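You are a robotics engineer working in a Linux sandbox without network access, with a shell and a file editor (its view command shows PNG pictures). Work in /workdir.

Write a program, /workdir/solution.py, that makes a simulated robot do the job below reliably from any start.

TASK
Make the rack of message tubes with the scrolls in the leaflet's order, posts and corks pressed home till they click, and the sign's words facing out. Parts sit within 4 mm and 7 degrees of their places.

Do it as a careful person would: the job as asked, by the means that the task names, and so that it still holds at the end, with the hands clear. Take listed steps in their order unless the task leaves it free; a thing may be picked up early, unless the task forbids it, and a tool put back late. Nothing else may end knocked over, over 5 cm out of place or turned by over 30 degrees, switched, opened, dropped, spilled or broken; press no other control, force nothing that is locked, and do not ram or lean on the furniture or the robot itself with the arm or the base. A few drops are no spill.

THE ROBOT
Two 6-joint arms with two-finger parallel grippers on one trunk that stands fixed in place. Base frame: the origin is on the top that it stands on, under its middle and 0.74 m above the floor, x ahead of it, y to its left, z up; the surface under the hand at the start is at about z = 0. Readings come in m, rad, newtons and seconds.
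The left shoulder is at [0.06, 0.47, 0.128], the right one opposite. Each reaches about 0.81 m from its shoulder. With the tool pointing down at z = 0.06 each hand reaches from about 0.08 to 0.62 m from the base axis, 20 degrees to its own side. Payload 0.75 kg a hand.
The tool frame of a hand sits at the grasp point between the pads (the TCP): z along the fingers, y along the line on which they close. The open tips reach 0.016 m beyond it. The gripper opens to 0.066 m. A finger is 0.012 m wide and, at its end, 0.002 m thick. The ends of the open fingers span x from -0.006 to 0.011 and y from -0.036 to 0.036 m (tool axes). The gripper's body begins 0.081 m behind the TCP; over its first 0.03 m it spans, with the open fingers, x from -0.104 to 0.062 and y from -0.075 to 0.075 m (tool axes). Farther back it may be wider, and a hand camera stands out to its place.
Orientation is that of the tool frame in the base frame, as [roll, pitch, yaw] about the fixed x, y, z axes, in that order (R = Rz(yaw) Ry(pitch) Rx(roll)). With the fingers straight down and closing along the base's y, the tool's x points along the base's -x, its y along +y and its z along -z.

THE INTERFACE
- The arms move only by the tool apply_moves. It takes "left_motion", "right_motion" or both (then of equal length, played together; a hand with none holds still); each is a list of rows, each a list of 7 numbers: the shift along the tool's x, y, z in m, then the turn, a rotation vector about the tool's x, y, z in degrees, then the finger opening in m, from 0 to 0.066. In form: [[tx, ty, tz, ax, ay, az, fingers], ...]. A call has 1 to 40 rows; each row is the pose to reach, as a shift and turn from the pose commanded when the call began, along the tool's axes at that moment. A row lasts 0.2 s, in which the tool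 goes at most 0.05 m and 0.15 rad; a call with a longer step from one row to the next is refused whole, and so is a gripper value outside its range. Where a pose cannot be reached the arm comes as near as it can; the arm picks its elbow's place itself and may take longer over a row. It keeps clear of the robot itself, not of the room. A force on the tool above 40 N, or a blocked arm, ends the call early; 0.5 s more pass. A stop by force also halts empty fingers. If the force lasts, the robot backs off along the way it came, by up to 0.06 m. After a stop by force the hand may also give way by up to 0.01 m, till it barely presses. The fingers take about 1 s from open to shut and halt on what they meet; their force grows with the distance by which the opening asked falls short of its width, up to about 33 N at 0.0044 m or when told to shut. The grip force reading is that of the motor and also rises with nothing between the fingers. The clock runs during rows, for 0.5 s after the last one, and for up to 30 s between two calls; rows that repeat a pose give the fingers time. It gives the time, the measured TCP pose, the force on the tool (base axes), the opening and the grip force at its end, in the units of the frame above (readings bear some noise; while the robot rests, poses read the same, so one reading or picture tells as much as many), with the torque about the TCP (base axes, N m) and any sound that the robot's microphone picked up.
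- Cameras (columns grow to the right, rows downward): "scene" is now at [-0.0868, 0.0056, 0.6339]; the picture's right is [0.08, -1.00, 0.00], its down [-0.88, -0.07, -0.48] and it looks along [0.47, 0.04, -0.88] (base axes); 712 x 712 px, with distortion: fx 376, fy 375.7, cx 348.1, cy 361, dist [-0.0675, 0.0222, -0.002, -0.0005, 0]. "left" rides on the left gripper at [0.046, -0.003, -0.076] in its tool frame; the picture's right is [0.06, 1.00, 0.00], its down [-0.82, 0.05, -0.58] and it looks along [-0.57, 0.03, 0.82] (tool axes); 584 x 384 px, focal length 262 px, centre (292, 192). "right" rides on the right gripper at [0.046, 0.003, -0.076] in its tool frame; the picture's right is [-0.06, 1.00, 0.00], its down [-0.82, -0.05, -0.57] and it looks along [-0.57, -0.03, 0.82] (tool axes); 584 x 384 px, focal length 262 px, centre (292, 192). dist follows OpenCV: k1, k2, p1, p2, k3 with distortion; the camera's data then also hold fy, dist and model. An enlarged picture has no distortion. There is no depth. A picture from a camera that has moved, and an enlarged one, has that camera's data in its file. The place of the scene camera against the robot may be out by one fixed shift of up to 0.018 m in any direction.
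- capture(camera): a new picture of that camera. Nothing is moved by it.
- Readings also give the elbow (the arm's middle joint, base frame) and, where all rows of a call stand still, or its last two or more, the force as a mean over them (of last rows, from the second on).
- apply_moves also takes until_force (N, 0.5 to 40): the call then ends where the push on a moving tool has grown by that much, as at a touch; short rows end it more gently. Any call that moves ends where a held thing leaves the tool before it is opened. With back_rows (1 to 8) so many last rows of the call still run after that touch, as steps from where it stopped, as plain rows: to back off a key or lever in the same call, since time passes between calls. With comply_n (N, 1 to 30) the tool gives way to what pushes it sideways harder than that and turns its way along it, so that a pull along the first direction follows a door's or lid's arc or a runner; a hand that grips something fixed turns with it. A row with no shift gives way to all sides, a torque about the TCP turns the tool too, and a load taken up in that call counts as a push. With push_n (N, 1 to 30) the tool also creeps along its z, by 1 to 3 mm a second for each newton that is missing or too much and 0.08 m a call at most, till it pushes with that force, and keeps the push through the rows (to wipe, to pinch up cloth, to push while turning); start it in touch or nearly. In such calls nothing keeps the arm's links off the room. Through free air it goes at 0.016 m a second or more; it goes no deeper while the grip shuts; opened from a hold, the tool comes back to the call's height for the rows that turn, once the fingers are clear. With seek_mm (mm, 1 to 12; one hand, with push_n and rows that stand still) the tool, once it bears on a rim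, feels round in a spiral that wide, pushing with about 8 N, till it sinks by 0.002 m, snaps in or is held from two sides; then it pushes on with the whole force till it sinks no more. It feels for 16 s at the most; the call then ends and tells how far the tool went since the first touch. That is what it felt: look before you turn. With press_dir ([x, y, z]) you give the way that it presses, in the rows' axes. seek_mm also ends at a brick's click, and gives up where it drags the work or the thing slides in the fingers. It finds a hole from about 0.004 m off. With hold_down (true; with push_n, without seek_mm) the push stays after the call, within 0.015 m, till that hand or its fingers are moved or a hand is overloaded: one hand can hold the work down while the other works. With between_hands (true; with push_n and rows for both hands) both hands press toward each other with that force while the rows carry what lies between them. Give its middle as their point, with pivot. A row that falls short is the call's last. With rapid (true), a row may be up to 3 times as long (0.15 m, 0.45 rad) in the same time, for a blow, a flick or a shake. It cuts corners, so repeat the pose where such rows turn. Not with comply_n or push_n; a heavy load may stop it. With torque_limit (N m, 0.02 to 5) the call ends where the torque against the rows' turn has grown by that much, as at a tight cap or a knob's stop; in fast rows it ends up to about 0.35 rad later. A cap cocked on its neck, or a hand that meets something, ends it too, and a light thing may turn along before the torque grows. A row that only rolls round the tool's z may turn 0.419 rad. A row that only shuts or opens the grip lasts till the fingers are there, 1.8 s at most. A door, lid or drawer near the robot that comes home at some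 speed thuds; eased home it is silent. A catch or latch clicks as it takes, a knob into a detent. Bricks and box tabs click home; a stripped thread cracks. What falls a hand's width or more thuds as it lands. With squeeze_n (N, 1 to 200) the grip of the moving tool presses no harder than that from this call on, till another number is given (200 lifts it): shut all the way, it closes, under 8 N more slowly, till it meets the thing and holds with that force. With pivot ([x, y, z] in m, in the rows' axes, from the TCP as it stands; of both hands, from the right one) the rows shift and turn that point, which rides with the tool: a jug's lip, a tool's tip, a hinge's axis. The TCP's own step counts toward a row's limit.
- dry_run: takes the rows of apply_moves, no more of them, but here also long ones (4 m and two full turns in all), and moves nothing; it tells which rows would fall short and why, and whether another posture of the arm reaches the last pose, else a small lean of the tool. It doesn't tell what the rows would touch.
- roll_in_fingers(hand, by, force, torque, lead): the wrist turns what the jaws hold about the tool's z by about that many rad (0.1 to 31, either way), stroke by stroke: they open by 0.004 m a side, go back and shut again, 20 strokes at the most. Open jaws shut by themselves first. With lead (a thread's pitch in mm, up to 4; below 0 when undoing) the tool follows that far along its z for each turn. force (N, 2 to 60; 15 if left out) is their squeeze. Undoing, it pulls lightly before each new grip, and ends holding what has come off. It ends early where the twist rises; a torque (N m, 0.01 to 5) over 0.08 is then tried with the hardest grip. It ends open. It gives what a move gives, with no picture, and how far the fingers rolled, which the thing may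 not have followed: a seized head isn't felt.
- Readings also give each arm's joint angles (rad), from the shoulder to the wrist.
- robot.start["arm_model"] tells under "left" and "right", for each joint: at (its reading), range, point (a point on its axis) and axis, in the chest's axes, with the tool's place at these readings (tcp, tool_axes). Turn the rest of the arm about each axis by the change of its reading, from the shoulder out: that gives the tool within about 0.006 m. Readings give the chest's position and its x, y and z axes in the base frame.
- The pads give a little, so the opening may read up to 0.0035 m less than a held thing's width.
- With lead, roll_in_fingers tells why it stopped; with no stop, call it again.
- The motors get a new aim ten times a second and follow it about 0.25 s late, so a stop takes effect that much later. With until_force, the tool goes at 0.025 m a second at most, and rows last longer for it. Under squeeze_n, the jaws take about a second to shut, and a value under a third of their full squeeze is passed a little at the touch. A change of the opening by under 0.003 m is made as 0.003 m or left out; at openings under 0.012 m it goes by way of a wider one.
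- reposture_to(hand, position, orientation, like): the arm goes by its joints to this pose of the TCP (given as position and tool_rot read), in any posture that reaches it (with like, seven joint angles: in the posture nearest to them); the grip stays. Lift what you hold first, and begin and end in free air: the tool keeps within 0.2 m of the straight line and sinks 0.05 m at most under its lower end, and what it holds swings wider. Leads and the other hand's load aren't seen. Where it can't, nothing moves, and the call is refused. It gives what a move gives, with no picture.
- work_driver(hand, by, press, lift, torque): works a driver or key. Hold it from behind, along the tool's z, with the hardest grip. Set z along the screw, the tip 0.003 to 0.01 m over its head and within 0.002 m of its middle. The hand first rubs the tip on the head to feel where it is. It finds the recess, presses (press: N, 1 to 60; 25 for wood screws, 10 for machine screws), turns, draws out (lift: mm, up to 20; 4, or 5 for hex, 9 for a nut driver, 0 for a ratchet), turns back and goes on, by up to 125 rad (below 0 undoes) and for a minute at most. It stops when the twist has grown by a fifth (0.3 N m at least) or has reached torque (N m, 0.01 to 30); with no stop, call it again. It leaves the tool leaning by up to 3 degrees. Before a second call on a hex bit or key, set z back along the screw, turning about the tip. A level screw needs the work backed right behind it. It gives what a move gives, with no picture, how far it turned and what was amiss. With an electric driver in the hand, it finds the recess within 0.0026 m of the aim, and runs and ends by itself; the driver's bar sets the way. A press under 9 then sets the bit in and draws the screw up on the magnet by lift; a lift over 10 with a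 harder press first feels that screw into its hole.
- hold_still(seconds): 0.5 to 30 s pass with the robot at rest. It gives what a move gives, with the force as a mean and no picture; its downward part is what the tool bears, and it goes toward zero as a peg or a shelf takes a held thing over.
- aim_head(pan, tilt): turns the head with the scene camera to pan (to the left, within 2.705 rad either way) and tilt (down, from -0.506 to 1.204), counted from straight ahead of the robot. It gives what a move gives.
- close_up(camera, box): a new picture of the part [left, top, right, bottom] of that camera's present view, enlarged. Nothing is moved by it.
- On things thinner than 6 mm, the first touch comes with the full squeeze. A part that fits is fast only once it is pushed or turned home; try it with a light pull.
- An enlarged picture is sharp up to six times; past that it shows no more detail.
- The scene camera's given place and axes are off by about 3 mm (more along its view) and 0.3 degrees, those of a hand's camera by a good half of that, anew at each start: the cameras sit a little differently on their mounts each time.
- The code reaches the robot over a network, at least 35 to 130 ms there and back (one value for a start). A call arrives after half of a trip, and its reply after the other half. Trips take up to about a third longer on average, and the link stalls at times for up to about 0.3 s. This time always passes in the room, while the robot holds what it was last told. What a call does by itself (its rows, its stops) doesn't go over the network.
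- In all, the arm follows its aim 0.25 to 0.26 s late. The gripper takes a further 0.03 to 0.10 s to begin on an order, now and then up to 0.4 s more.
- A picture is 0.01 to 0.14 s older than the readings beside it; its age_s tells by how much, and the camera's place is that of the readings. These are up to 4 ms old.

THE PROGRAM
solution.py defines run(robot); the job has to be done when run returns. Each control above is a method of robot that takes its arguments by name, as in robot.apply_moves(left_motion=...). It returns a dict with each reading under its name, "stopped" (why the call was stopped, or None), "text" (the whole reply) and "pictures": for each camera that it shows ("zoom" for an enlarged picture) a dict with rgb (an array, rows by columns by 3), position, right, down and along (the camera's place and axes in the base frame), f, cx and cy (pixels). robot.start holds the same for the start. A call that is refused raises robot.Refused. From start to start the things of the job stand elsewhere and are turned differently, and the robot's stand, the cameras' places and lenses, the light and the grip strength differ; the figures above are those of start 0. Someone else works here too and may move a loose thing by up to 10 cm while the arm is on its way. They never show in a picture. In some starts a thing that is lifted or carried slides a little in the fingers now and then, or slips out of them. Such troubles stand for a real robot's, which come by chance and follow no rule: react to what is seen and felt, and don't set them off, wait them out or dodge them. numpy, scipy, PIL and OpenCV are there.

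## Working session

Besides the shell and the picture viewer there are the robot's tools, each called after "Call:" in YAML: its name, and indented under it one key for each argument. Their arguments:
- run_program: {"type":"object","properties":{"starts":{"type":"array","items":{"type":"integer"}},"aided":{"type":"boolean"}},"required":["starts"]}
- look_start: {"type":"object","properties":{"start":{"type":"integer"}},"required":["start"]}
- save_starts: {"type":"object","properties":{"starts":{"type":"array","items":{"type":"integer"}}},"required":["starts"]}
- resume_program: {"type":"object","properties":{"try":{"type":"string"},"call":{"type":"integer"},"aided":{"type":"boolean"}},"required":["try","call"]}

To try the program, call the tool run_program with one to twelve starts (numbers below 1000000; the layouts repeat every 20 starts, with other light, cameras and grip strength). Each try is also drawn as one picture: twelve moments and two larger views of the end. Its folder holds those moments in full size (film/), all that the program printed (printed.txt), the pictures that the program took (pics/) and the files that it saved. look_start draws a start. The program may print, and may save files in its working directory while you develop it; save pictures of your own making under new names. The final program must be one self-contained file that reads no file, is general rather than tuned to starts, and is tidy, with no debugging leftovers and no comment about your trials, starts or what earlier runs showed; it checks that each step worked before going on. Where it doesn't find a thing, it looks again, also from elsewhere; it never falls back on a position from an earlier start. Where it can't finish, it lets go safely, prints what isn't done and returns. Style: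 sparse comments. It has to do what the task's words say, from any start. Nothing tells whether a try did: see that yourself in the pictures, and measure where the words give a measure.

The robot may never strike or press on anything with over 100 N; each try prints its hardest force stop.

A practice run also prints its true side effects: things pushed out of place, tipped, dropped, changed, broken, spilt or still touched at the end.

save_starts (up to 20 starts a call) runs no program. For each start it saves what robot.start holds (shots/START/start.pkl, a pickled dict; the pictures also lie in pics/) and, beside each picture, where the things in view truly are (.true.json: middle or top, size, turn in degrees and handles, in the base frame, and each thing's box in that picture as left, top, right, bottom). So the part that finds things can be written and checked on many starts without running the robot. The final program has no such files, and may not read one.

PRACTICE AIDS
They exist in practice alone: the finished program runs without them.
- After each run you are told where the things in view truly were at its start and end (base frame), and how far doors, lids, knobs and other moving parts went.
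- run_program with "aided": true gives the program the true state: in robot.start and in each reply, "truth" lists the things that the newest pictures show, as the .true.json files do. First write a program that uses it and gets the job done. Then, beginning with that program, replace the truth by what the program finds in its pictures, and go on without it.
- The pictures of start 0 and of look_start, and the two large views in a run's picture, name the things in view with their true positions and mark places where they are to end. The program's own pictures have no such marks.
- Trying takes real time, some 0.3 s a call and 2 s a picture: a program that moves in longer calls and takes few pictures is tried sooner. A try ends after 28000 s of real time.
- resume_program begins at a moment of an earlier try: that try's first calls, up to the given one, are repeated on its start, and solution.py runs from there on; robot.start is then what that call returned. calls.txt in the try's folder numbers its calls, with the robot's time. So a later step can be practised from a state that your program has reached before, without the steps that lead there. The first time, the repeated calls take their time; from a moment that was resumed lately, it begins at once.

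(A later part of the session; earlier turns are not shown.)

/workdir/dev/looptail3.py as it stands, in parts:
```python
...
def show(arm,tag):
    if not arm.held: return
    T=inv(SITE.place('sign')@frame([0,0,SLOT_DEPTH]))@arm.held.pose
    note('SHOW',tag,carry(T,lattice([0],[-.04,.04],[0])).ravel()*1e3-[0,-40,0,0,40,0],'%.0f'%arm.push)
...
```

```bash
cd /workdir && cat dev/raw.py dev/last.py; cat runs/072_start315/printed.txt; ls runs/072_start315/pics | grep png | head -150 | tr '\n' ' '; cat src/g_site.py
```

```text
import cv2,sys,glob
sys.path.insert(0,'/workdir/dev'); import logwrap
d='/workdir/runs/%s_start%s/pics/'%tuple(sys.argv[1].split('/')); ims=[]
for n in sys.argv[2].split(','):
    im=cv2.imread(glob.glob(d+'%03d_*.png'%int(n))[0])[:,:,::-1]
    if im.shape[:2]==(384,584): im=im[:,100:484]
    im=np.ascontiguousarray(cv2.resize(im,(400,400),interpolation=cv2.INTER_AREA)) if (np:=__import__('numpy')) else 0
    cv2.putText(im,n,(4,18),0,.6,(255,255,0),2); ims.append(im)
logwrap.show(ims,min(4,len(ims)))
import cv2,sys,glob,numpy as np
d='/workdir/runs/%s_start%s'%tuple(sys.argv[1].split('/'))
fs=sorted(glob.glob(d+'/pics/*.png'),key=lambda f:int(f.split('/')[-1].split('_')[0]))
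print(' '.join(f.split('/')[-1][:-4].replace('_zoom','z').replace('_left','l').replace('_right','r') for f in fs if int(f.split('/')[-1].split('_')[0])>=int(sys.argv[2])))
setback: the scroll didn't go into its tube
setback: the scroll didn't go into its tube
setback: the scroll didn't go into its tube
setback: the scroll didn't go into its tube
setback: the base is not where it was
setback: the base is not where it was
not done: too many setbacks; still to mount: 4 x scroll, 5 x cork, 1 x sign
000_left.png 000_right.png 000_scene.png 004_scene.png 005_zoom.png 006_zoom.png 007_zoom.png 008_zoom.png 009_zoom.png 013_left.png 016_left.png 020_left.png 024_left.png 027_left.png 032_right.png 036_right.png 040_right.png 044_right.png 047_right.png 053_left.png 054_zoom.png 064_left.png 065_zoom.png 073_left.png 074_zoom.png 084_left.png 085_zoom.png 103_left.png 104_zoom.png 114_left.png 115_zoom.png 124_left.png 125_zoom.png 135_left.png 136_zoom.png 146_right.png 147_zoom.png 155_right.png 156_zoom.png 172_right.png 180_right.png 181_zoom.png 194_right.png 195_zoom.png 199_left.png 200_zoom.png 209_left.png 210_zoom.png 224_left.png 225_zoom.png 229_left.png 230_zoom.png 238_left.png 239_zoom.png 251_left.png 252_zoom.png 255_left.png 256_zoom.png 265_left.png 266_zoom.png 279_left.png 280_zoom.png 283_left.png 284_zoom.png 289_left.png 290_zoom.png 298_left.png 299_zoom.png 314_left.png 315_zoom.png 321_left.png 322_zoom.png 328_left.png 329_zoom.png 338_left.png 339_zoom.png 342_left.png 343_zoom.png 347_left.png 348_zoom.png 353_left.png 354_zoom.png 362_left.png 363_zoom.png 376_left.png 377_zoom.png 381_right.png 391_right.png 392_zoom.png 402_right.png 403_zoom.png 406_right.png 415_right.png 416_zoom.png 429_right.png 430_zoom.png 443_right.png 444_zoom.png 454_right.png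 455_zoom.png 467_right.png 468_zoom.png 479_zoom.png 480_zoom.png 481_zoom.png 484_left.png 488_left.png 491_left.png 494_left.png 497_left.png 501_right.png 504_right.png 507_right.png 510_right.png 514_right.png 517_right.png 518_zoom.png 527_right.png 528_zoom.png 539_right.png 540_zoom.png 549_right.png 550_zoom.png 559_right.png 560_zoom.png 572_zoom.png 573_zoom.png 574_zoom.png 577_left.png 580_left.png 583_left.png 586_left.png 590_right.png 593_right.png 597_right.png 600_right.png 603_right.png 604_zoom.png 613_right.png 614_zoom.png 625_right.png 626_zoom.png 635_right.png 636_zoom.png 647_right.png 648_zoom.png 661_zoom.png 662_zoom.png 663_zoom.png 666_left.png # ---------------------------------------------------------------- the workplace

WORK_AREA = (np.array([-0.27, -0.52]), np.array([0.325, 0.54]))
# The robot's trunk and its arms' feet, in its own frame: x, y, radius, top.
ROBOT_BODY = [(0.03, 0, 0.03, 0.7), (0.03, 0, 0.055, 0.03)]
ROBOT_BODY += [(0.06, y, r, top) for y in (0.47, -0.47) for r, top in ((0.125, 0.03), (0.08, 0.2))]
# Footprints of the wall at the table's right end, and of what is kept beyond its left end.
NEIGHBOURS = [(0, side * (TABLE_END + 0.2), 0, 0.7, 0.2, 0, top) for side, top in ((-1, 1.0), (1, 0.07))]
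FLAT_THINGS = ('base', 'plate', 'tube block', 'scroll block', 'sign')
PARTS = {'post': 2, 'plate': 1, 'tube': 5, 'scroll': 5, 'cork': 5, 'sign': 1}
TUBE_SEAT = BASE_HEIGHT - POCKET_DEPTH
SEAT_HEIGHT = {'post': BASE_HEIGHT, 'plate': BASE_HEIGHT + POST_BODY, 'tube': TUBE_SEAT, 'scroll': TUBE_SEAT + 0.004,
               'cork': TUBE_SEAT + 0.076, 'sign': BASE_HEIGHT - SLOT_DEPTH}
# Where on the leaflet its fifth picture shows the scrolls' upper ends.
PRINTED_SCROLLS = np.linspace([0, 0.183, 0.150], [0, 0.128, 0.143], 5)
HEAD_POSES = ((0.0, 0.9), (0.08, 0.8), (-0.08, 1.0))
# Places of the left hand over the mat (x, y, azimuth, tilt) from which its camera surveys it.
TOUR = np.array([(-0.10, 0.22, 0, 0), (0.06, 0.25, 0, 0.1), (-0.03, 0.08, -1.5, 0.45), (0.0, 0.28, 1.4, 0),
                 (-0.02, 0.2, 2.0, -0.2)])


class Site:
    """What is known of the table, and the looking that keeps it so."""

    def __init__(self, robot):
        self.robot, self.things, self.stands = Link(robot), [], []
        self.surveys, self.attempt, self.mishaps = 0, 0, []
        self.arms = [Arm(self.robot, side) for side in ('left', 'right')]
        self.origin = np.eye(4)

    def all(self, kind):
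        return [t for t in self.things if t.kind == kind]

    def one(self, kind):
        if not self.all(kind):
            raise Setback('the %s is not to be seen' % kind)
        return self.all(kind)[0]

    def loose(self, kind, hue=None):
        """The parts at hand; doubtful ones count only after another search has found no better."""
        things = [t for t in self.all(kind) if t.bearer is not self.base and hue in (None, t.hue)]
        return [t for t in things if not t.doubtful] or things * (self.attempt > 0)

    def mounted(self, kind, y):
        return next((t for t in self.all(kind) if t.bearer is self.base and abs(t.seat[1, 3] - y) < 0.015), None)

    def place(self, kind, y=0.0):
        """Where such a part ends."""
        return self.base.pose @ frame([SLOT_X if kind == 'sign' else ROW_X, y, SEAT_HEIGHT[kind]])

    def forget(self, thing):
        """Leaves it to the next survey to find the thing."""
        thing.rest_on(None, thing.pose)
        if thing.kind in PARTS:
            self.things.remove(thing)

    def space(self, *without, ahead=False):
        """The room as it is without some things, or as it will be with the rack built."""
        body = [(*(self.origin @ [x, y, 0, 1])[:2], 0, 0, 0, r, top) for x, y, r, top in ROBOT_BODY]
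        things = [t for t in self.things if t not in without] + self.stands
        if ahead:
            things += [Thing('plate', self.place('plate'))] + [Thing('cork', self.place('cork', y)) for y in POCKETS]
        return Space(things, body + NEIGHBOURS, self.mishaps)

    def travel(self, arm, joints):
        for other in self.arms:
            if other is not arm:
                self.park(other)
        arm.sweep(self.space(arm.held).route(arm, joints))

    def park(self, arm):
        if not arm.parked:
            arm.sweep(self.space(arm.held).route(arm, arm.rest))
            arm.aim = arm.rest

    def zoom(self, points, eye):
        """An enlarged picture of the scene camera that takes in the points."""
        d = carry(inv(eye), points)
        uv = d[:, :2] / d[:, 2:]
        middle, half = (uv.min(0) + uv.max(0)) / 2, np.ptp(uv, axis=0).max() / 2
        k1, k2 = self.raw.get('dist', [0, 0])[:2]
        r2 = middle @ middle
        centre = middle * (1 + k1 * r2 + k2 * r2 ** 2) * self.raw['f'] + [self.raw['cx'], self.raw['cy']]
        size = self.raw['rgb'].shape[0]
        half = np.clip(half * self.raw['f'], size / 12, size / 2 - 1)
        centre = np.clip(centre, half, size - half)
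        box = np.r_[centre - half, centre + half].round().astype(int).tolist()
        return self.robot('close_up', camera='scene', box=box)['pictures']['zoom']

    def watch(self, *things):
        """Views of the things by the camera of the hand that is out, and last a close one by the scene camera."""
        views = [arm.look(self.things) for arm in self.arms if not arm.parked]
        points = np.vstack([carry(t.pose, t.corners()) for t in things])
        view = View(self.zoom(points.mean(0) + 1.12 * (points - points.mean(0)), self.eye), self.eye)
        for arm in self.arms:
            arm.mask(view, body=True)
        return views + [view]

    def panorama(self):
        (x0, y0), (x1, y1) = WORK_AREA
        strips = [lattice([x0, x1], [y], [0, 0.04]) for y in np.linspace(y0, y1, 7)[1::2]]
        pictures = [self.zoom(np.vstack([s, s + [0, 0.06, 0], s - [0, 0.06, 0]]), self.eye) for s in strips]
        self.scene = View(stitch(pictures, np.median([p['f'] for p in pictures])), self.eye)
        return self.scene

    def tour(self, arm):
        """Views by a hand's camera, from other places at each survey."""
        views = []
        shift = np.sin(self.surveys * np.array([2.4, 1.3, 4.1, 0.9])) * [0.04, 0.06, 0.5, 0.1]
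        for x, y, azimuth, tilt in TOUR + shift:
            joints = arm.joints_for(frame([x, y * arm.sign, 0.21], pointing(azimuth * arm.sign, tilt)))
            if arm.reaches(joints):
                self.travel(arm, joints)
                arm.play([arm.aim])
                views.append(arm.look(self.things, wide=True))
        return [view for view in views if view.located]

    def orient(self):
        """Finds the mat and the larger things, and reads the leaflet; turns the head where one of them fails."""
        for arm in self.arms:
            arm.reset()
        for pan, tilt in HEAD_POSES:
            self.robot('aim_head', pan=pan, tilt=tilt)
            self.raw = self.robot('capture', camera='scene')['pictures']['scene']
            try:
                self.find_mat()
                for kind in FLAT_THINGS:
                    self.things += find([self.scene], kind, 1, (-MAT_HALF, MAT_HALF), self.things)
                self.base = self.one('base')
                self.home = levelled(self.base.pose, MAT_TOP)
                self.stands = [Thing(kind + ' stand', levelled(self.one(kind).pose @ frame([0, y, 0]), MAT_TOP))
                               for kind, y in (('plate', -0.06), ('plate', 0.06), ('sign', 0))]
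                return self.find_scrolls()
            except SETBACKS as why:
                print('looking again:', why)
        raise Trouble("the things on the table can't be made out")

    def find_mat(self):
        stated = stated_pose(self.raw)
        view = View(self.zoom(lattice([0.12, 0.72], [-0.45, 0.45], [0, 0.1]), stated), stated)
        xs, ys = np.arange(0, 0.8, 0.003), np.arange(-0.7, 0.7, 0.003)
        cells = lattice(xs, ys, [MAT_TOP])
        teal = view.sample(view.teal * (view.green > 0.12), view.project(cells)).reshape(len(xs), len(ys)) > 0.5
        teal = cv2.morphologyEx(teal.astype('u1'), cv2.MORPH_OPEN, np.ones((3, 3)))
        count, labels, stats, _ = cv2.connectedComponentsWithStats(teal)
        if count < 2:
            raise Setback('the mat is not to be seen')
        centre, _, angle = cv2.minAreaRect(cells[labels.ravel() == 1 + stats[1:, 4].argmax(), :2].astype('f4'))
        view.pose = inv(frame([*centre, 0], turn(2, ((angle + 45) % 90 - 45) * DEG))) @ stated
        view.locate(inv(weights([0.02] * 3, [0.02] * 3)), [], (16, 8, 4, 2))
        self.eye = view.pose
        if self.panorama().locate(inv(weights([0.01] * 3, [0.01] * 3)), [], (10, 4)) is None:
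            raise Setback("the mat's grid can't be made out")
        self.eye = view.pose = self.scene.pose
        origin = self.eye @ inv(stated)
        yaw = turn(2, np.arctan2(origin[1, 0], origin[0, 0]))
        self.origin = frame((self.eye[:3, 3] - yaw @ stated[:3, 3]) * [1, 1, 0], yaw)
        for arm in self.arms:
            arm.origin = self.origin
        self.things = find_leaflet(view)

    def find_scrolls(self):
        block = self.one('scroll block')
        for scroll in in_block('scroll', None, [block]):
            upper = carry(scroll.pose, lattice([0], [-0.002, 0, 0.002], np.linspace(0.042, 0.058, 8)))
            scroll.hue = tuple(np.median(self.scene.sample(tones(self.scene), self.scene.project(upper)), 0))
            scroll.rest_on(block, scroll.pose)
            self.things.append(scroll)
        self.hues = self.in_order(np.array([t.hue for t in self.all('scroll')]))

    def in_order(self, hues):
        """Sorts the scrolls' colours as the leaflet prints them, from left to right."""
        sheet = self.one('leaflet').pose
        view = View(self.zoom(carry(sheet, PRINTED_SCROLLS), self.eye), self.eye)
        shifts = lattice([0], *[np.arange(-0.005, 0.0051, 0.001)] * 2)
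        spots = shifts[:, None, None] + PRINTED_SCROLLS[:, None] + lattice([0], [-0.001, 0, 0.001], [-0.002, 0, 0.002])
        printed = view.sample(np.dstack([view.warmth, view.green]), view.project(carry(sheet, spots))).mean(2)
        printed -= printed.mean(1, keepdims=True)
        printed, real = printed[(printed ** 2).sum((1, 2)).argmax()], hues - hues.mean(0)
        unlike = norm(printed[:, None] / printed.std() - real / real.std(), axis=2)
        order = linear_sum_assignment(unlike)[1]
        if (unlike.argmin(1) != order).sum() > 1:
            raise Setback("the scrolls' order can't be read")
        return [tuple(hues[k]) for k in order]

    def survey(self):
        """Checks the things that aren't yet in the rack, and finds anew those that are not where they were."""
        views = [self.panorama() if self.surveys else self.scene] + [v for arm in self.arms for v in self.tour(arm)]
        self.surveys += 1
        for thing in [t for t in self.things if not t.bearer and t.kind != 'leaflet']:
            if not thing.doubtful and any(
                    refit(thing, witnesses(thing, views), self.things, rest_prior(thing), reach) > enough(thing, 0.45)
                    for reach in ((0.005,) if thing.kind in ROUND else (0.005, 0.02))):
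                continue
            self.forget(thing)
            if thing.riders:
                self.retrace(thing, views)
            elif thing.kind not in PARTS:
                others = [t for t in self.things if thing not in (t, t.bearer)]
                for found in find(views, thing.kind, 1, WORK_AREA, others):
                    thing.pose = found.pose
        for kind in ('plate', 'sign', 'tube', 'post', 'cork'):
            self.search(views, kind, None, PARTS[kind] - len(self.all(kind)))
        for hue in self.hues:
            self.search(views, 'scroll', hue, 1 - sum(t.hue == hue for t in self.things))

    def retrace(self, thing, views):
        """Finds the half-built rack where it has been shifted to."""
        start, fits = thing.pose, []
        for shift in lattice(*[np.linspace(-0.1, 0.1, 9)] * 2, [0]):
            thing.pose = frame(shift) @ start
            fits.append((refit(thing, views[:1], self.things, rest_prior(thing), 0.018), thing.pose))
        thing.pose = max(fits, key=lambda f: f[0])[1]
        refit(thing, witnesses(thing, views), self.things, rest_prior(thing), 0.005)

    def search(self, views, kind, hue, missing):
        """Looks for missing parts in one view after the other, as one may be hidden from the scene camera."""
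        weak, stands = [], self.stands * (kind in ROUND)
        for lead in views:
            order = [lead] + [view for view in views if view is not lead]
            for thing in find(order, kind, missing, WORK_AREA, self.things + stands, hue) if missing > 0 else []:
                thing.doubtful = thing.score < enough(thing, TRUSTED_SCORE)
                (weak if thing.doubtful else self.things).append(thing)
                missing -= not thing.doubtful
                thing.surety = 0.1 * thing.standing
                refit_ends(thing, witnesses(thing, order), self.things, rest_prior(thing), 0.004)
        for thing in sorted(weak, key=lambda t: -t.score):
            if missing > 0 and not any(clash(views[0], thing, other) for other in self.things):
                self.things.append(thing)
                missing -= 1
```

```bash
cd /workdir && python3 dev/raw.py 072/315 279,280,283,284,289,290,298,299,314,315,321,322,328,329,338,339
```

```text
(no output)
```

View /workdir/v/a.png

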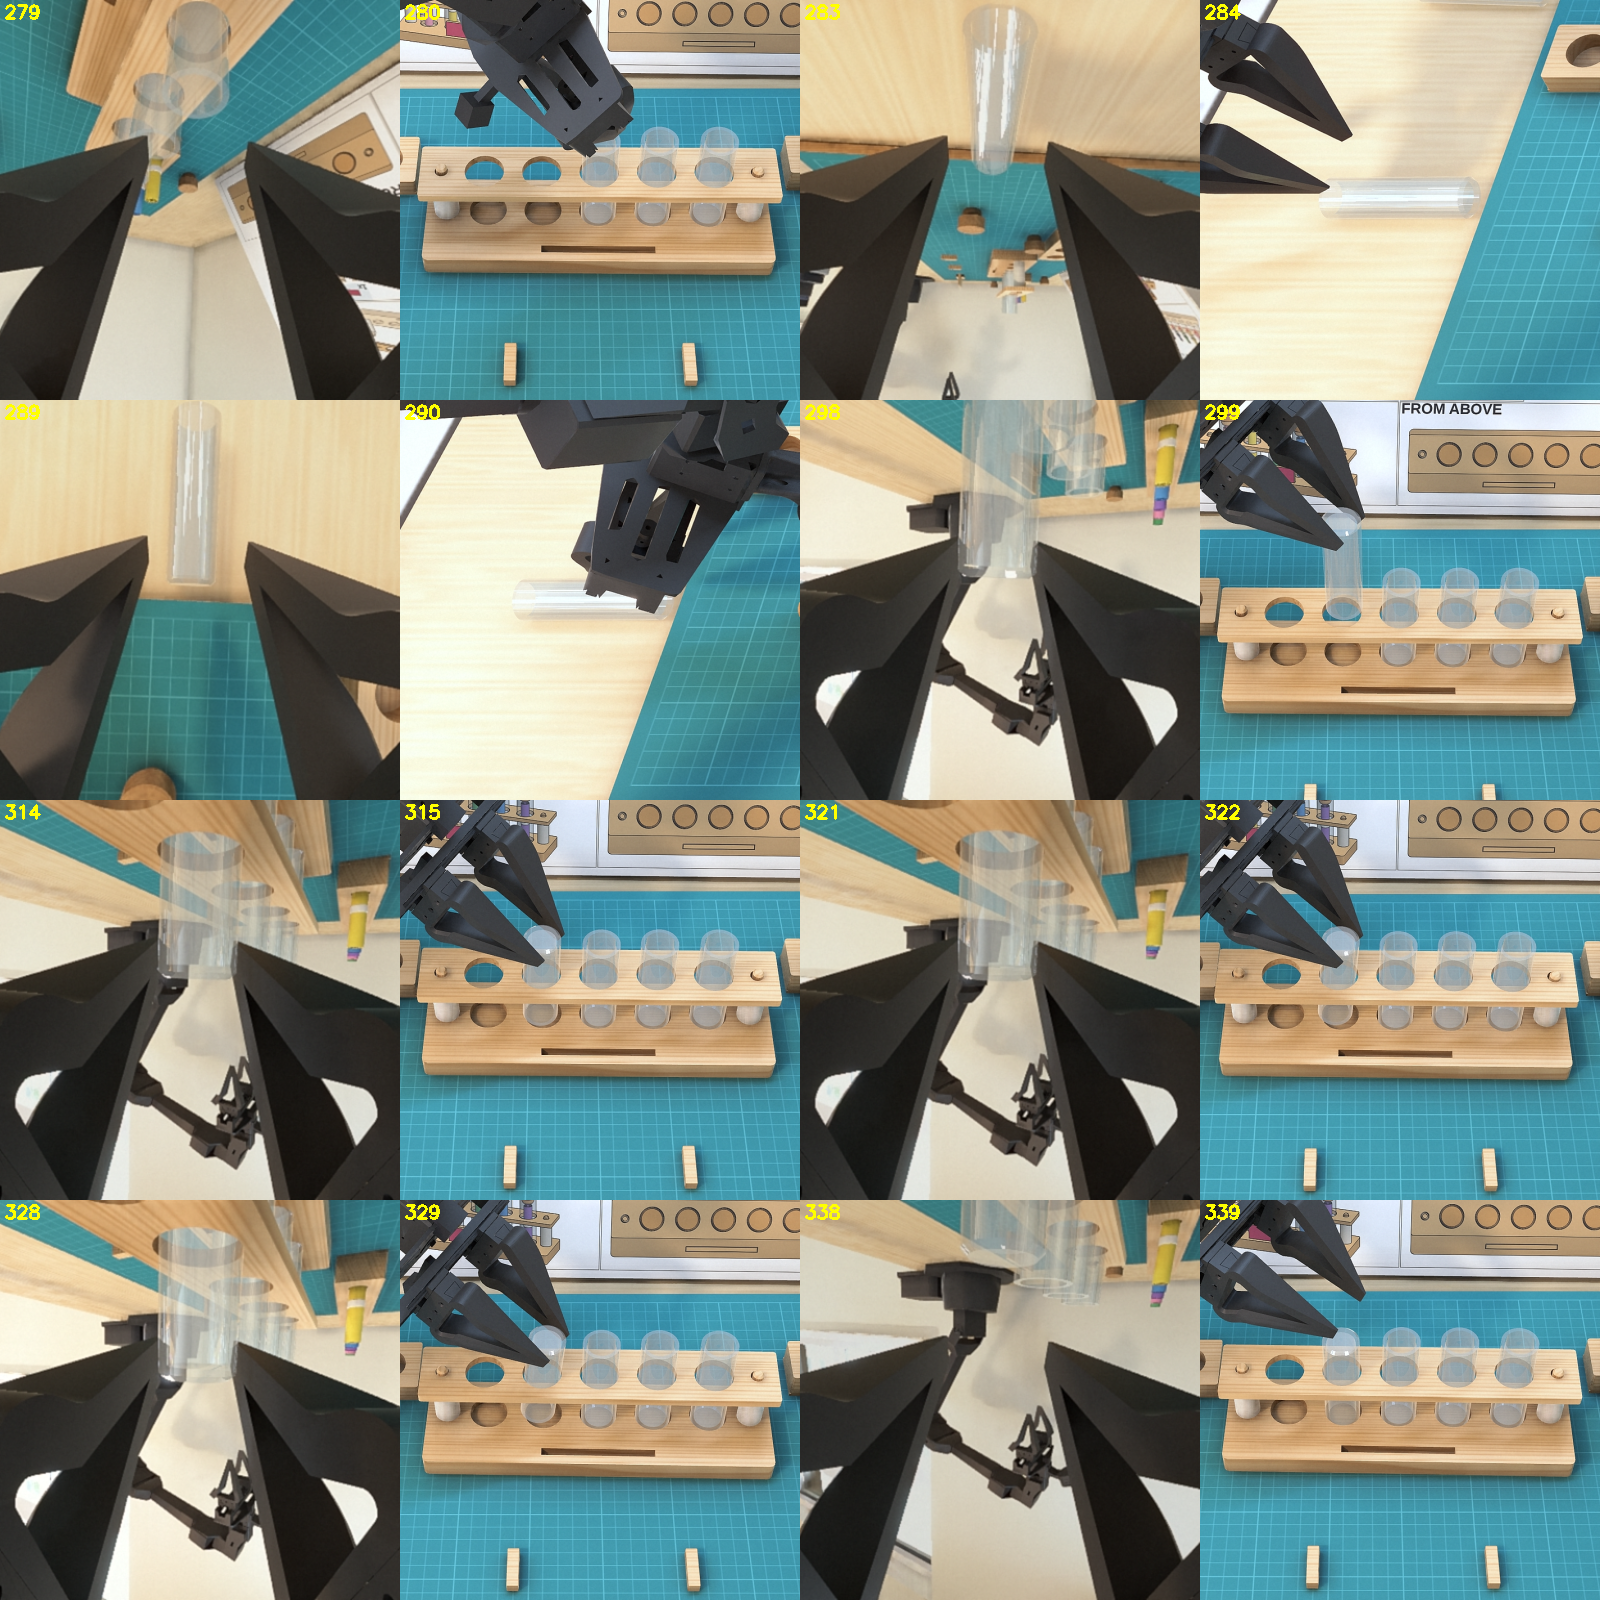

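```bash
cd /workdir && python3 - <<'E'
import cv2,numpy as np,sys
sys.path.insert(0,'dev'); import logwrap
d='runs/072_start315/pics/'
def c(n,x0,y0,x1,y1,s):
    im=cv2.imread(d+n)[:,:,::-1][y0:y1,x0:x1]
    return np.ascontiguousarray(cv2.resize(im,(s,s),interpolation=cv2.INTER_CUBIC))
print(cv2.imread(d+'299_zoom.png').shape)
ims=[c('283_left.png',200,0,380,180,540),c('289_left.png',200,0,390,190,540),c('284_zoom.png',190,200,510,520,540),c('299_zoom.png',180,170,460,450,540),c('339_zoom.png',180,200,420,440,540),c('430_zoom.png',60,150,420,510,540)]
logwrap.show(ims,3)
E
cat dev/tubeset.log
```

```text
(712, 712, 3)
```

View /workdir/v/a.png

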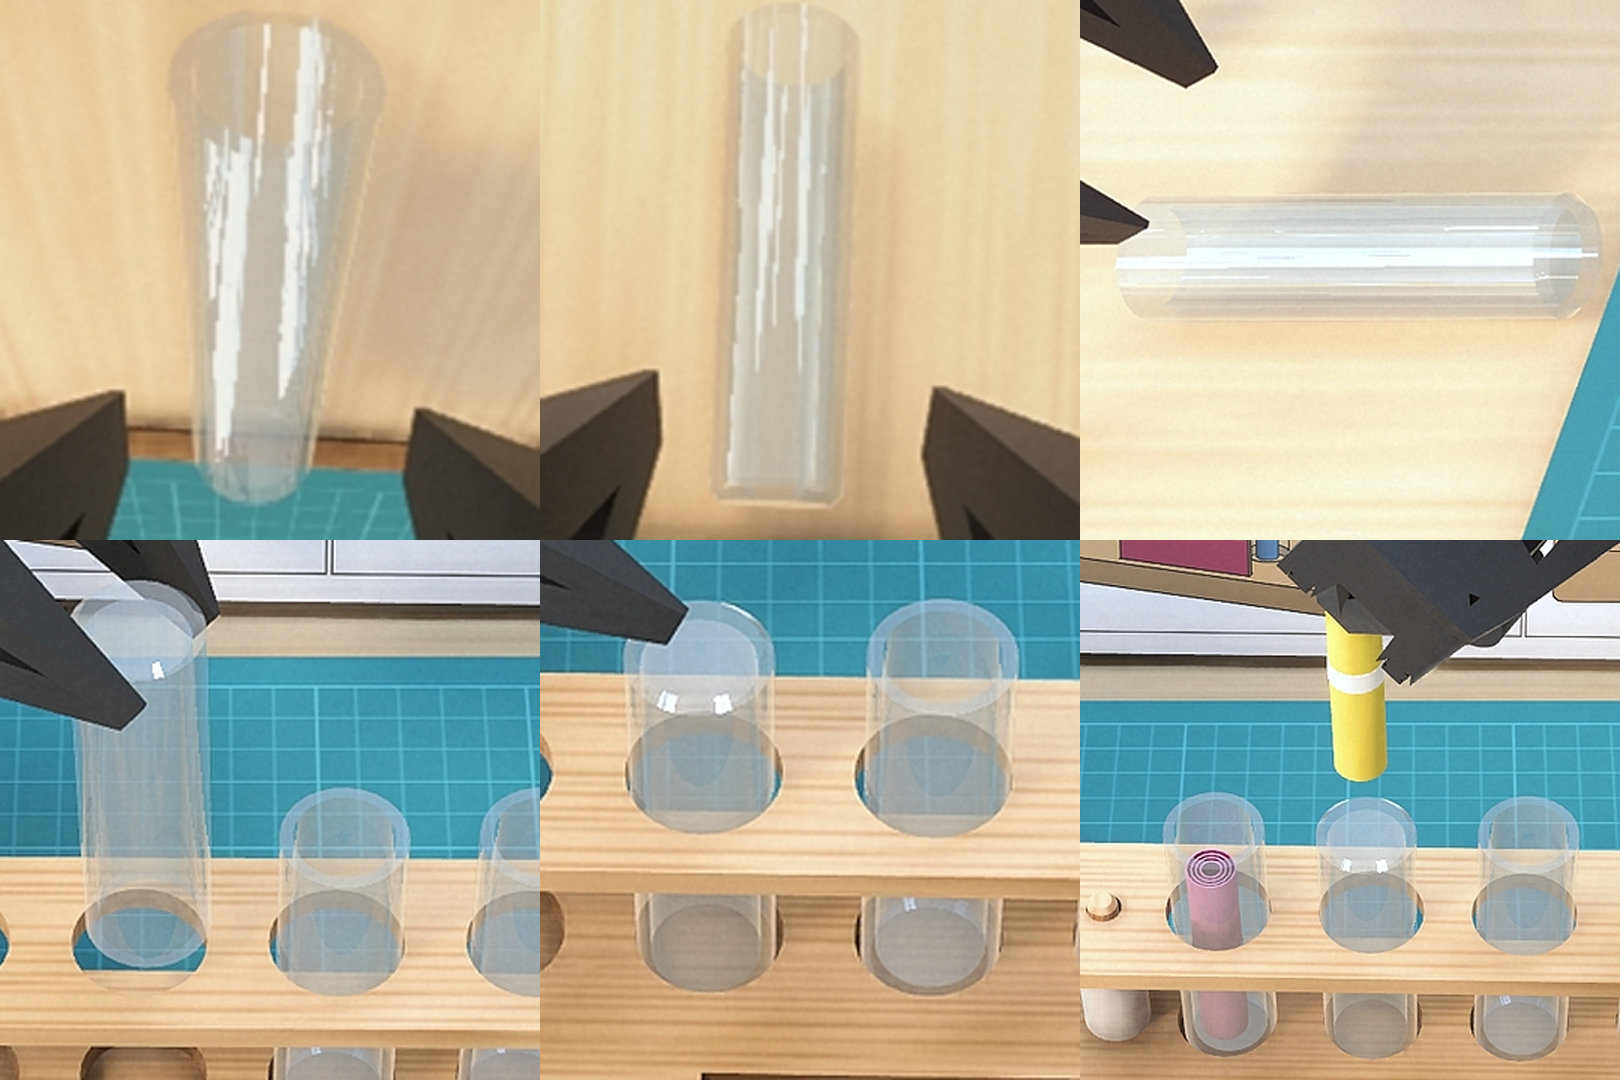

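Call:
run_program:
  starts: [315,311]

```text
start 315: the program ran to its end; ended at 1162 s after 775 calls; force stops 0; side effects: none; picture: runs/073_start315/film.png
truly, at the start (base frame, m): rack top plate middle [0.27, -0.035, 0.021], turned -90.0 degrees; message tube middle [0.491, 0.279, 0.053], turned 70.0 degrees; pink message scroll middle [0.437, -0.342, 0.046], turned -90.0 degrees; message tube middle [0.333, 0.416, 0.012], turned 0.0 degrees; yellow message scroll middle [0.437, -0.201, 0.046], turned -90.0 degrees; message tube middle [0.506, 0.419, 0.012], turned 177.0 degrees; green message scroll middle [0.437, -0.389, 0.046], turned -90.0 degrees; message tube middle [0.506, 0.08, 0.053], turned 3.0 degrees; blue message scroll middle [0.437, -0.248, 0.046], turned -90.0 degrees; message tube middle [0.346, 0.153, 0.053], turned 57.0 degrees; purple message scroll middle [0.437, -0.295, 0.046], turned -90.0 degrees; rack sign middle [0.27, -0.275, 0.025], turned -90.0 degrees; rack post middle [0.185, 0.257, 0.013], turned -137.0 degrees; rack post middle [0.206, 0.191, 0.019], turned 131.0 degrees; cork stopper middle [0.318, 0.27, 0.021], turned 149.0 degrees; cork stopper middle [0.51, 0.202, 0.021], turned 34.0 degrees
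truly, at the end (base frame, m): rack top plate middle [0.391, -0.034, 0.069], turned -89.0 degrees; message tube middle [0.391, -0.075, 0.063], turned 20.0 degrees; pink message scroll middle [0.39, 0.046, 0.057], turned -36.0 degrees; message tube middle [0.391, 0.005, 0.063], turned -153.0 degrees; yellow message scroll middle [0.392, 0.007, 0.057], turned -59.0 degrees; message tube middle [0.39, 0.045, 0.063], turned 9.0 degrees; green message scroll middle [0.391, -0.034, 0.057], turned -46.0 degrees; message tube middle [0.392, -0.114, 0.063], turned -22.0 degrees; blue message scroll middle [0.391, -0.074, 0.057], turned -81.0 degrees; message tube middle [0.39, -0.035, 0.063], turned 47.0 degrees; purple message scroll middle [0.392, -0.112, 0.057], turned -94.0 degrees; rack sign middle [0.357, -0.034, 0.035], turned -89.0 degrees; rack post middle [0.392, -0.144, 0.051], turned 54.0 degrees; rack post middle [0.389, 0.076, 0.051], turned -55.0 degrees; cork stopper middle [0.39, 0.045, 0.107], turned 131.0 degrees; cork stopper middle [0.391, 0.005, 0.107], turned 4.0 degrees
setback: the tube is not where it was
setback: the tube is held the wrong way round

start 311: the program ran to its end; ended at 980 s after 700 calls; force stops 0; side effects: none; picture: runs/073_start311/film.png
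truly, at the start (base frame, m): rack top plate middle [0.27, -0.035, 0.021], turned -90.0 degrees; message tube middle [0.523, 0.303, 0.053], turned -154.0 degrees; pink message scroll middle [0.437, -0.342, 0.046], turned -90.0 degrees; message tube middle [0.369, 0.281, 0.053], turned 28.0 degrees; yellow message scroll middle [0.437, -0.201, 0.046], turned -90.0 degrees; message tube middle [0.517, 0.244, 0.053], turned -106.0 degrees; green message scroll middle [0.437, -0.389, 0.046], turned -90.0 degrees; message tube middle [0.493, -0.043, 0.053], turned -8.0 degrees; blue message scroll middle [0.437, -0.248, 0.046], turned -90.0 degrees; message tube middle [0.333, 0.154, 0.053], turned -38.0 degrees; purple message scroll middle [0.437, -0.295, 0.046], turned -90.0 degrees; rack sign middle [0.27, -0.275, 0.025], turned -90.0 degrees; rack post middle [0.216, -0.149, 0.019], turned 97.0 degrees; rack post middle [0.279, 0.13, 0.019], turned 19.0 degrees; cork stopper middle [0.454, 0.379, 0.011], turned -13.0 degrees; cork stopper middle [0.384, 0.218, 0.021], turned 80.0 degrees
truly, at the end (base frame, m): rack top plate middle [0.39, -0.034, 0.069], turned -90.0 degrees; message tube middle [0.39, 0.045, 0.063], turned 147.0 degrees; pink message scroll middle [0.387, 0.044, 0.057], turned -44.0 degrees; message tube middle [0.389, 0.006, 0.063], turned 9.0 degrees; yellow message scroll middle [0.389, 0.003, 0.057], turned -70.0 degrees; message tube middle [0.389, -0.076, 0.063], turned -146.0 degrees; green message scroll middle [0.387, -0.035, 0.057], turned -56.0 degrees; message tube middle [0.389, -0.116, 0.063], turned -2.0 degrees; blue message scroll middle [0.388, -0.078, 0.057], turned -90.0 degrees; message tube middle [0.389, -0.035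, 0.063], turned -50.0 degrees; purple message scroll middle [0.388, -0.117, 0.057], turned -81.0 degrees; rack sign middle [0.356, -0.035, 0.035], turned -90.0 degrees; rack post middle [0.39, 0.075, 0.051], turned -107.0 degrees; rack post middle [0.39, -0.145, 0.051], turned 123.0 degrees; cork stopper middle [0.389, 0.006, 0.107], turned 8.0 degrees; cork stopper middle [0.39, 0.045, 0.107], turned 61.0 degrees
```

```bash
cd /workdir && cat dev/tubeset.log; python3 dev/tubeset.py runs/073_start315; python3 dev/tubeset.py runs/073_start311; ls dev/tubes; cat src/c_view.py
```

```text
setback: DROP plate
setback: DROP tube
setback: DROP tube
070_start260 55 5 0
setback: DROP post
setback: DROP cork
setback: DROP plate
setback: DROP tube
070_start261 45 5 0
setback: DROP plate
setback: DROP tube
setback: DROP tube
070_start262 53 5 0
setback: DROP post
setback: DROP post
setback: DROP plate
setback: DROP tube
070_start263 57 5 0
setback: the post is not where it was
setback: DROP plate
setback: DROP tube
070_start264 49 5 0
setback: DROP tube
070_start268 47 5 0
setback: DROP post
setback: DROP plate
setback: DROP tube
067_start240 49 5 0
setback: DROP plate
setback: DROP tube
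setback: DROP tube
067_start245 52 5 0
setback: DROP post
setback: DROP plate
setback: DROP tube
setback: DROP tube
setback: DROP tube
067_start246 60 5 0
setback: DROP plate
setback: DROP tube
setback: DROP tube
067_start247 53 5 0
setback: DROP plate
setback: DROP tube
setback: DROP tube
067_start251 53 5 0
setback: DROP plate
067_start254 44 5 0
066_start221 42 5 0
066_start224 47 5 0
066_start229 55 5 3
setback: the cork is not where it was
066_start232 45 5 0
setback: the post is not where it was
066_start236 48 5 0
066_start238 44 5 0
setback: stopped in row 8 (left hand): the held thing left the tool; the commanded pose is now the measured one
058_start120 46 5 0
058_start124 45 5 0
058_start125 45 5 0
setback: the tube is not where it was
setback: the tube is held the wrong way round
073_start315 75 5 5
073_start311 45 5 0
058_start120.pkl
058_start124.pkl
058_start125.pkl
058_start126.pkl
058_start128.pkl
058_start140.pkl
066_start221.pkl
066_start224.pkl
066_start229.pkl
066_start232.pkl
066_start236.pkl
066_start238.pkl
067_start240.pkl
067_start245.pkl
067_start246.pkl
067_start247.pkl
067_start251.pkl
067_start254.pkl
070_start260.pkl
070_start261.pkl
070_start262.pkl
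070_start263.pkl
070_start264.pkl
070_start268.pkl
073_start311.pkl
073_start315.pkl
# ---------------------------------------------------------------- pictures

# The step in red, green and blue from the mat to what lies beside or on it.
OFF_MAT = np.array([-1, 0.5, 0.5])


def stated_pose(picture):
    u, _, v = np.linalg.svd(np.c_[picture['right'], picture['down'], picture['along']])
    return frame(picture['position'], u @ v)


def stitch(pictures, f):
    """Joins enlarged pictures of one camera into one."""
    centres = np.array([[p['cx'], p['cy']] for p in pictures])
    sizes = np.array([p['rgb'].shape[1::-1] for p in pictures])
    scales = np.array([[f / p['f']] for p in pictures])
    lo, hi = (-centres * scales).min(0), ((sizes - centres) * scales).max(0)
    total = 0
    for p, centre, size, k in zip(pictures, centres, sizes, scales[:, 0]):
        ramps = [np.minimum(np.arange(n), np.arange(n)[::-1]) for n in size[::-1]]
        w = np.minimum.outer(*ramps).astype('f4')[..., None]
        M = np.c_[np.eye(2) * k, -lo - 0.5 - k * (centre - 0.5)]
        total = total + cv2.warpAffine(np.dstack([p['rgb'] * w, w]), M, tuple((hi - lo).astype(int)))
    rgb = (total[..., :3] / (total[..., 3:] + 1e-3) + 0.5).astype('u1')
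    return dict(pictures[0], f=f, cx=-lo[0], cy=-lo[1], rgb=rgb)


def summit(score, weight):
    """Sub-sample offset from the middle, and height, of the best peak of each row."""
    inner = score[:, 1:-1]
    peaks = (inner >= score[:, :-2]) & (inner >= score[:, 2:])
    i = np.argmax(inner * peaks * weight[1:-1], 1) + 1
    a, b, c = (score[np.arange(len(score)), i + k] for k in (-1, 0, 1))
    shift = np.clip(0.5 * (a - c) / np.minimum(a - 2 * b + c, -1e-9), -0.5, 0.5)
    return i + shift - score.shape[1] // 2, b * (b >= a) * (b >= c)


class View:
    def __init__(self, picture, pose):
        self.pose, self.f, self.rgb = pose, picture['f'], picture['rgb']
        self.centre = np.array([picture['cx'], picture['cy']]) - 0.5
        self.size = np.array(self.rgb.shape[1::-1])
        self.image = cv2.GaussianBlur(self.rgb.astype('f4'), (0, 0), 0.7)
        log = np.log(self.image + 8)
        self.grey = log.mean(2)
        self.warmth = log[..., 0] - log[..., 2]
        self.green = log[..., 1] - (log[..., 0] + log[..., 2]) / 2
        self.teal = np.clip((log[..., 1:].mean(2) - log[..., 0] - 0.15) / 0.2, 0, 1)
        self.free = cv2.erode((self.rgb.max(2) > 0).astype('f4'), np.ones((3, 3)))
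        self.tones = self.likeness = None

    @property
    def eye(self):
        return self.pose[:3, 3]

    def project(self, points, pose=None):
        pose = self.pose if pose is None else pose
        d = (points - pose[:3, 3]) @ pose[:3, :3]
        return d[..., :2] / np.maximum(d[..., 2:], 1e-3) * self.f + self.centre

    def rays(self, uv):
        return np.concatenate([(uv - self.centre) / self.f, np.ones(uv.shape[:-1] + (1,))], -1) @ self.pose[:3, :3].T

    def sample(self, image, uv):
        flat = np.clip(uv.reshape(-1, 2), -10, 1e4).astype('f4')
        padded = np.pad(flat, ((0, 1024 - len(flat) % 1024), (0, 0))).reshape(-1, 1024, 2)
        out = cv2.remap(image, padded, None, cv2.INTER_LINEAR, borderMode=cv2.BORDER_CONSTANT)
        return out.reshape((-1,) + image.shape[2:])[:len(flat)].reshape(uv.shape[:-1] + image.shape[2:])

    def blot(self, mask, points):
        """Clears the outline of the points in the mask."""
        points = points[(points - self.eye) @ self.pose[:3, 2] > 0.01]
        if len(points) > 2:
            cv2.fillConvexPoly(mask, cv2.convexHull(self.project(points).astype('i4')), 0)

    def unmasked(self):
        view = copy.copy(self)
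        view.free = np.pad(np.ones_like(self.free)[1:-1, 1:-1], 1)
        return view

    def sees(self, points):
        return self.sample(self.free, self.project(points)) > 0.9

    def across(self, edges):
        """Each edge's pixel, its tangent and normal there, and the pixels to a millimetre along it."""
        uv = self.project(edges[:, :3])
        t = self.project(edges[:, :3] + edges[:, 3:] * 1e-3) - uv
        return uv, unit(t), unit(t)[:, ::-1] * [1, -1], norm(t, axis=1)

    def profiles(self, edges, reach, colour=None):
        """The steps in colour along a line across each edge; also the lines' offsets, middles and normals."""
        uv, t, n, _ = self.across(edges)
        step = max(1, reach / 20)
        s = np.arange(-int(reach / step) - 2, int(reach / step) + 3) * step
        line = uv[:, None] + s[:, None] * n[:, None]
        p = sum(self.sample(self.image, line + k * t[:, None]) for k in (-1.5, 0, 1.5)) / 3
        d = (p[:, 2:] - p[:, :-2]) / (p.mean((1, 2), keepdims=True) + 10)
        if colour is None:
            grey = d.mean(2, keepdims=True)
            score = np.hypot(1.4 * grey[..., 0], 2.5 * norm(d - grey, axis=2))
        else:
            score = d @ colour
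        free = self.sample(self.free, line) > 0.9
        return score * (free[:, 2:] & free[:, :-2]), s[1:-1], uv, n

    def find_edges(self, edges, reach, colour=None):
        """The strength, pixel and normal of the best step in colour near each edge."""
        score, s, uv, n = self.profiles(edges, reach, colour)
        shift, strength = summit(score, np.exp(-0.5 * (s / reach) ** 2))
        return strength, uv + n * (shift * (s[1] - s[0]))[:, None], n

    def find_grid(self, reach):
        """Edges on the mat's lines, their pixels, and normals scaled to millimetres."""
        uv, t, n, along = self.across(GRID)
        wide = abs(((self.project(GRID[:, :3] + GRID[:, [4, 3, 5]] * 1e-3) - uv) * n).sum(1))
        clean = cv2.erode(self.teal * self.free, np.ones((5, 5)))
        keep = (self.sample(clean, uv) > 0.9) & (wide > 0.55) & (wide < 8)
        P, uv, t, n, along, wide = (a[keep] for a in (GRID, uv, t, n, along, wide))
        s = np.arange(-15, 16) * 0.4
        line = uv[:, None] + s[:, None] * (n * wide[:, None])[:, None]
        p = sum(self.sample(self.grey, line + k * (t * along[:, None])[:, None]) for k in np.linspace(-3, 3, 5)) / 5
        p = (p[:, 2:] + p[:, 1:-1] + p[:, :-2]) / 3
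        ridge = p[:, 4:-4] - np.maximum(p[:, 8:], p[:, :-8]) / 2 - (p[:, 8:] + p[:, :-8]) / 4
        shift, height = summit(ridge, np.exp(-0.5 * (s[5:-5] / reach) ** 2))
        ok = height > 0.004
        return P[ok], (uv + n * (shift * 0.4 * wide)[:, None])[ok], (n / wide[:, None])[ok]

    def shows_mat(self, points, things):
        Q = self.eye + (points - self.eye) * (MAT_TOP - self.eye[2]) / (points[:, 2:] - self.eye[2])
        return (abs(Q[:, :2]) < MAT_HALF).all(1) & ~hidden_by(things, self.eye, Q, 0)

    def mat_border(self, things):
        """The edges of the mat's visible part, all with the mat on the same hand."""
        edges = [rectangle(0, 0, *MAT_HALF, MAT_TOP, 0.006)]
        edges += [placed(t.pose, rectangle(0, 0, *t.solids[0][0], z, 0.004))
                  for t in things if t.kind not in ROUND for z in (0, t.length)]
        edges = np.vstack(edges)
        aside = unit(np.cross(edges[:, 3:], self.eye - edges[:, :3])) * 0.0005
        a, b = (self.shows_mat(edges[:, :3] + k * aside, things) for k in (1, -1))
        edges[a, 3:] *= -1
        return edges[a != b]

    def match_mat(self, covariance, things):
        """Moves the camera till the mat's colour lies where it should (cross-entropy search)."""
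        uv = lattice(np.arange(4, self.size[0], 10), np.arange(4, self.size[1], 10))
        uv = uv[self.free[uv[:, 1], uv[:, 0]] > 0.5]
        label, rays = self.teal[uv[:, 1], uv[:, 0]] * 2 - 1, self.rays(uv)
        random = np.random.default_rng(0)
        mean, spread, prior = np.zeros(6), covariance, inv(covariance)

        def cells(xy):
            return xy[..., ::-1] / 0.004 + [300, 200]

        for _ in range(7):
            eye = self.eye + mean[:3]
            expected = np.zeros((400, 600), 'f4')
            patches = [(lattice([-1, 1], [-1, 1]) * MAT_HALF, 2)]
            for P in (carry(t.pose, t.corners()) for t in things):
                shadow = eye + (P - eye) * (MAT_TOP - eye[2]) / np.minimum(P[:, 2:] - eye[2], -0.02)
                patches.append((shadow[:, :2], 0))
            for xy, value in patches:
                cv2.fillConvexPoly(expected, cv2.convexHull((cells(xy) * 8).astype('i4')), value, 8, 3)
            X = random.multivariate_normal(mean, spread, 300)
            X[0] = mean
            D, p = rays @ np.swapaxes(rot(X[:, 3:]), 1, 2), self.eye + X[:, :3]
            Q = p[:, None, :2] + D[..., :2] * ((MAT_TOP - p[:, 2:]) / np.minimum(D[..., 2], -1e-3))[..., None]
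            agree = (self.sample(cv2.GaussianBlur(expected, (0, 0), 1), cells(Q)) * label).sum(1)
            best = X[np.argsort(0.5 * ((X @ prior) * X).sum(1) - agree / 4)[:25]]
            mean, spread = best.mean(0), 1.5 * np.cov(best.T) + 0.08 * spread
        self.pose = nudged(self.pose, mean)

    def miscount(self, things):
        """The shift by whole lines of the grid that lays the mat's border best on the picture."""
        edges = self.mat_border(things)
        shifts = lattice([0, -1, 1], [0, -1, 1], [0]) * GRID_PITCH
        agree = np.array([self.find_edges(edges - np.r_[shift, 0, 0, 0], 2, OFF_MAT)[0] > 0.06 for shift in shifts])
        gain = (agree > agree[0]).sum(1) - 2 * (agree < agree[0]).sum(1)
        return shifts[gain.argmax() if gain.max() > 5 else 0]

    def locate(self, covariance, things, border_reaches=()):
        """Finds the camera's pose from the mat; gives the fit's information, or None if it is poor."""
        start, prior = self.pose, inv(covariance)
        x = np.zeros(6)

        def misfit(x):
            return ((self.project(P[:, :3], nudged(start, x)) - q) * n).sum(1)

        for reach in border_reaches:
            edges = self.mat_border(things)
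            strength, q, n = self.find_edges(edges, reach, OFF_MAT)
            P, q, n = (a[strength > 0.06] for a in (edges, q, n))
            x, _ = solve(misfit, prior, reach / 2, x)
            self.pose = nudged(start, x)
        for reach in (2.5, 1.5, 1, 1):
            P, q, n = self.find_grid(reach)
            x, info = solve(misfit, prior, reach / 2, x)
            self.pose = nudged(start, x)
        # The lines of both directions have to agree.
        if len(P) > 80 and ((abs(misfit(x)) < 0.5) @ P[:, 3:5] > 0.62 * P[:, 3:5].sum(0) + 3).all():
            shift = self.miscount(things)
            if border_reaches or not shift.any():
                self.pose = frame(shift) @ self.pose
                return info
        self.pose = start
        return None


def mat_grid():
    xs, ys = (np.arange(1 - n, n) * GRID_PITCH for n in np.round(MAT_HALF / GRID_PITCH))
    along_y = lattice(xs, ys[:-1] + GRID_PITCH / 2, [MAT_TOP], [0], [1], [0])
    along_x = lattice(xs[:-1] + GRID_PITCH / 2, ys, [MAT_TOP], [1], [0], [0])
    return np.vstack([along_y, along_x])


GRID = mat_grid()
```

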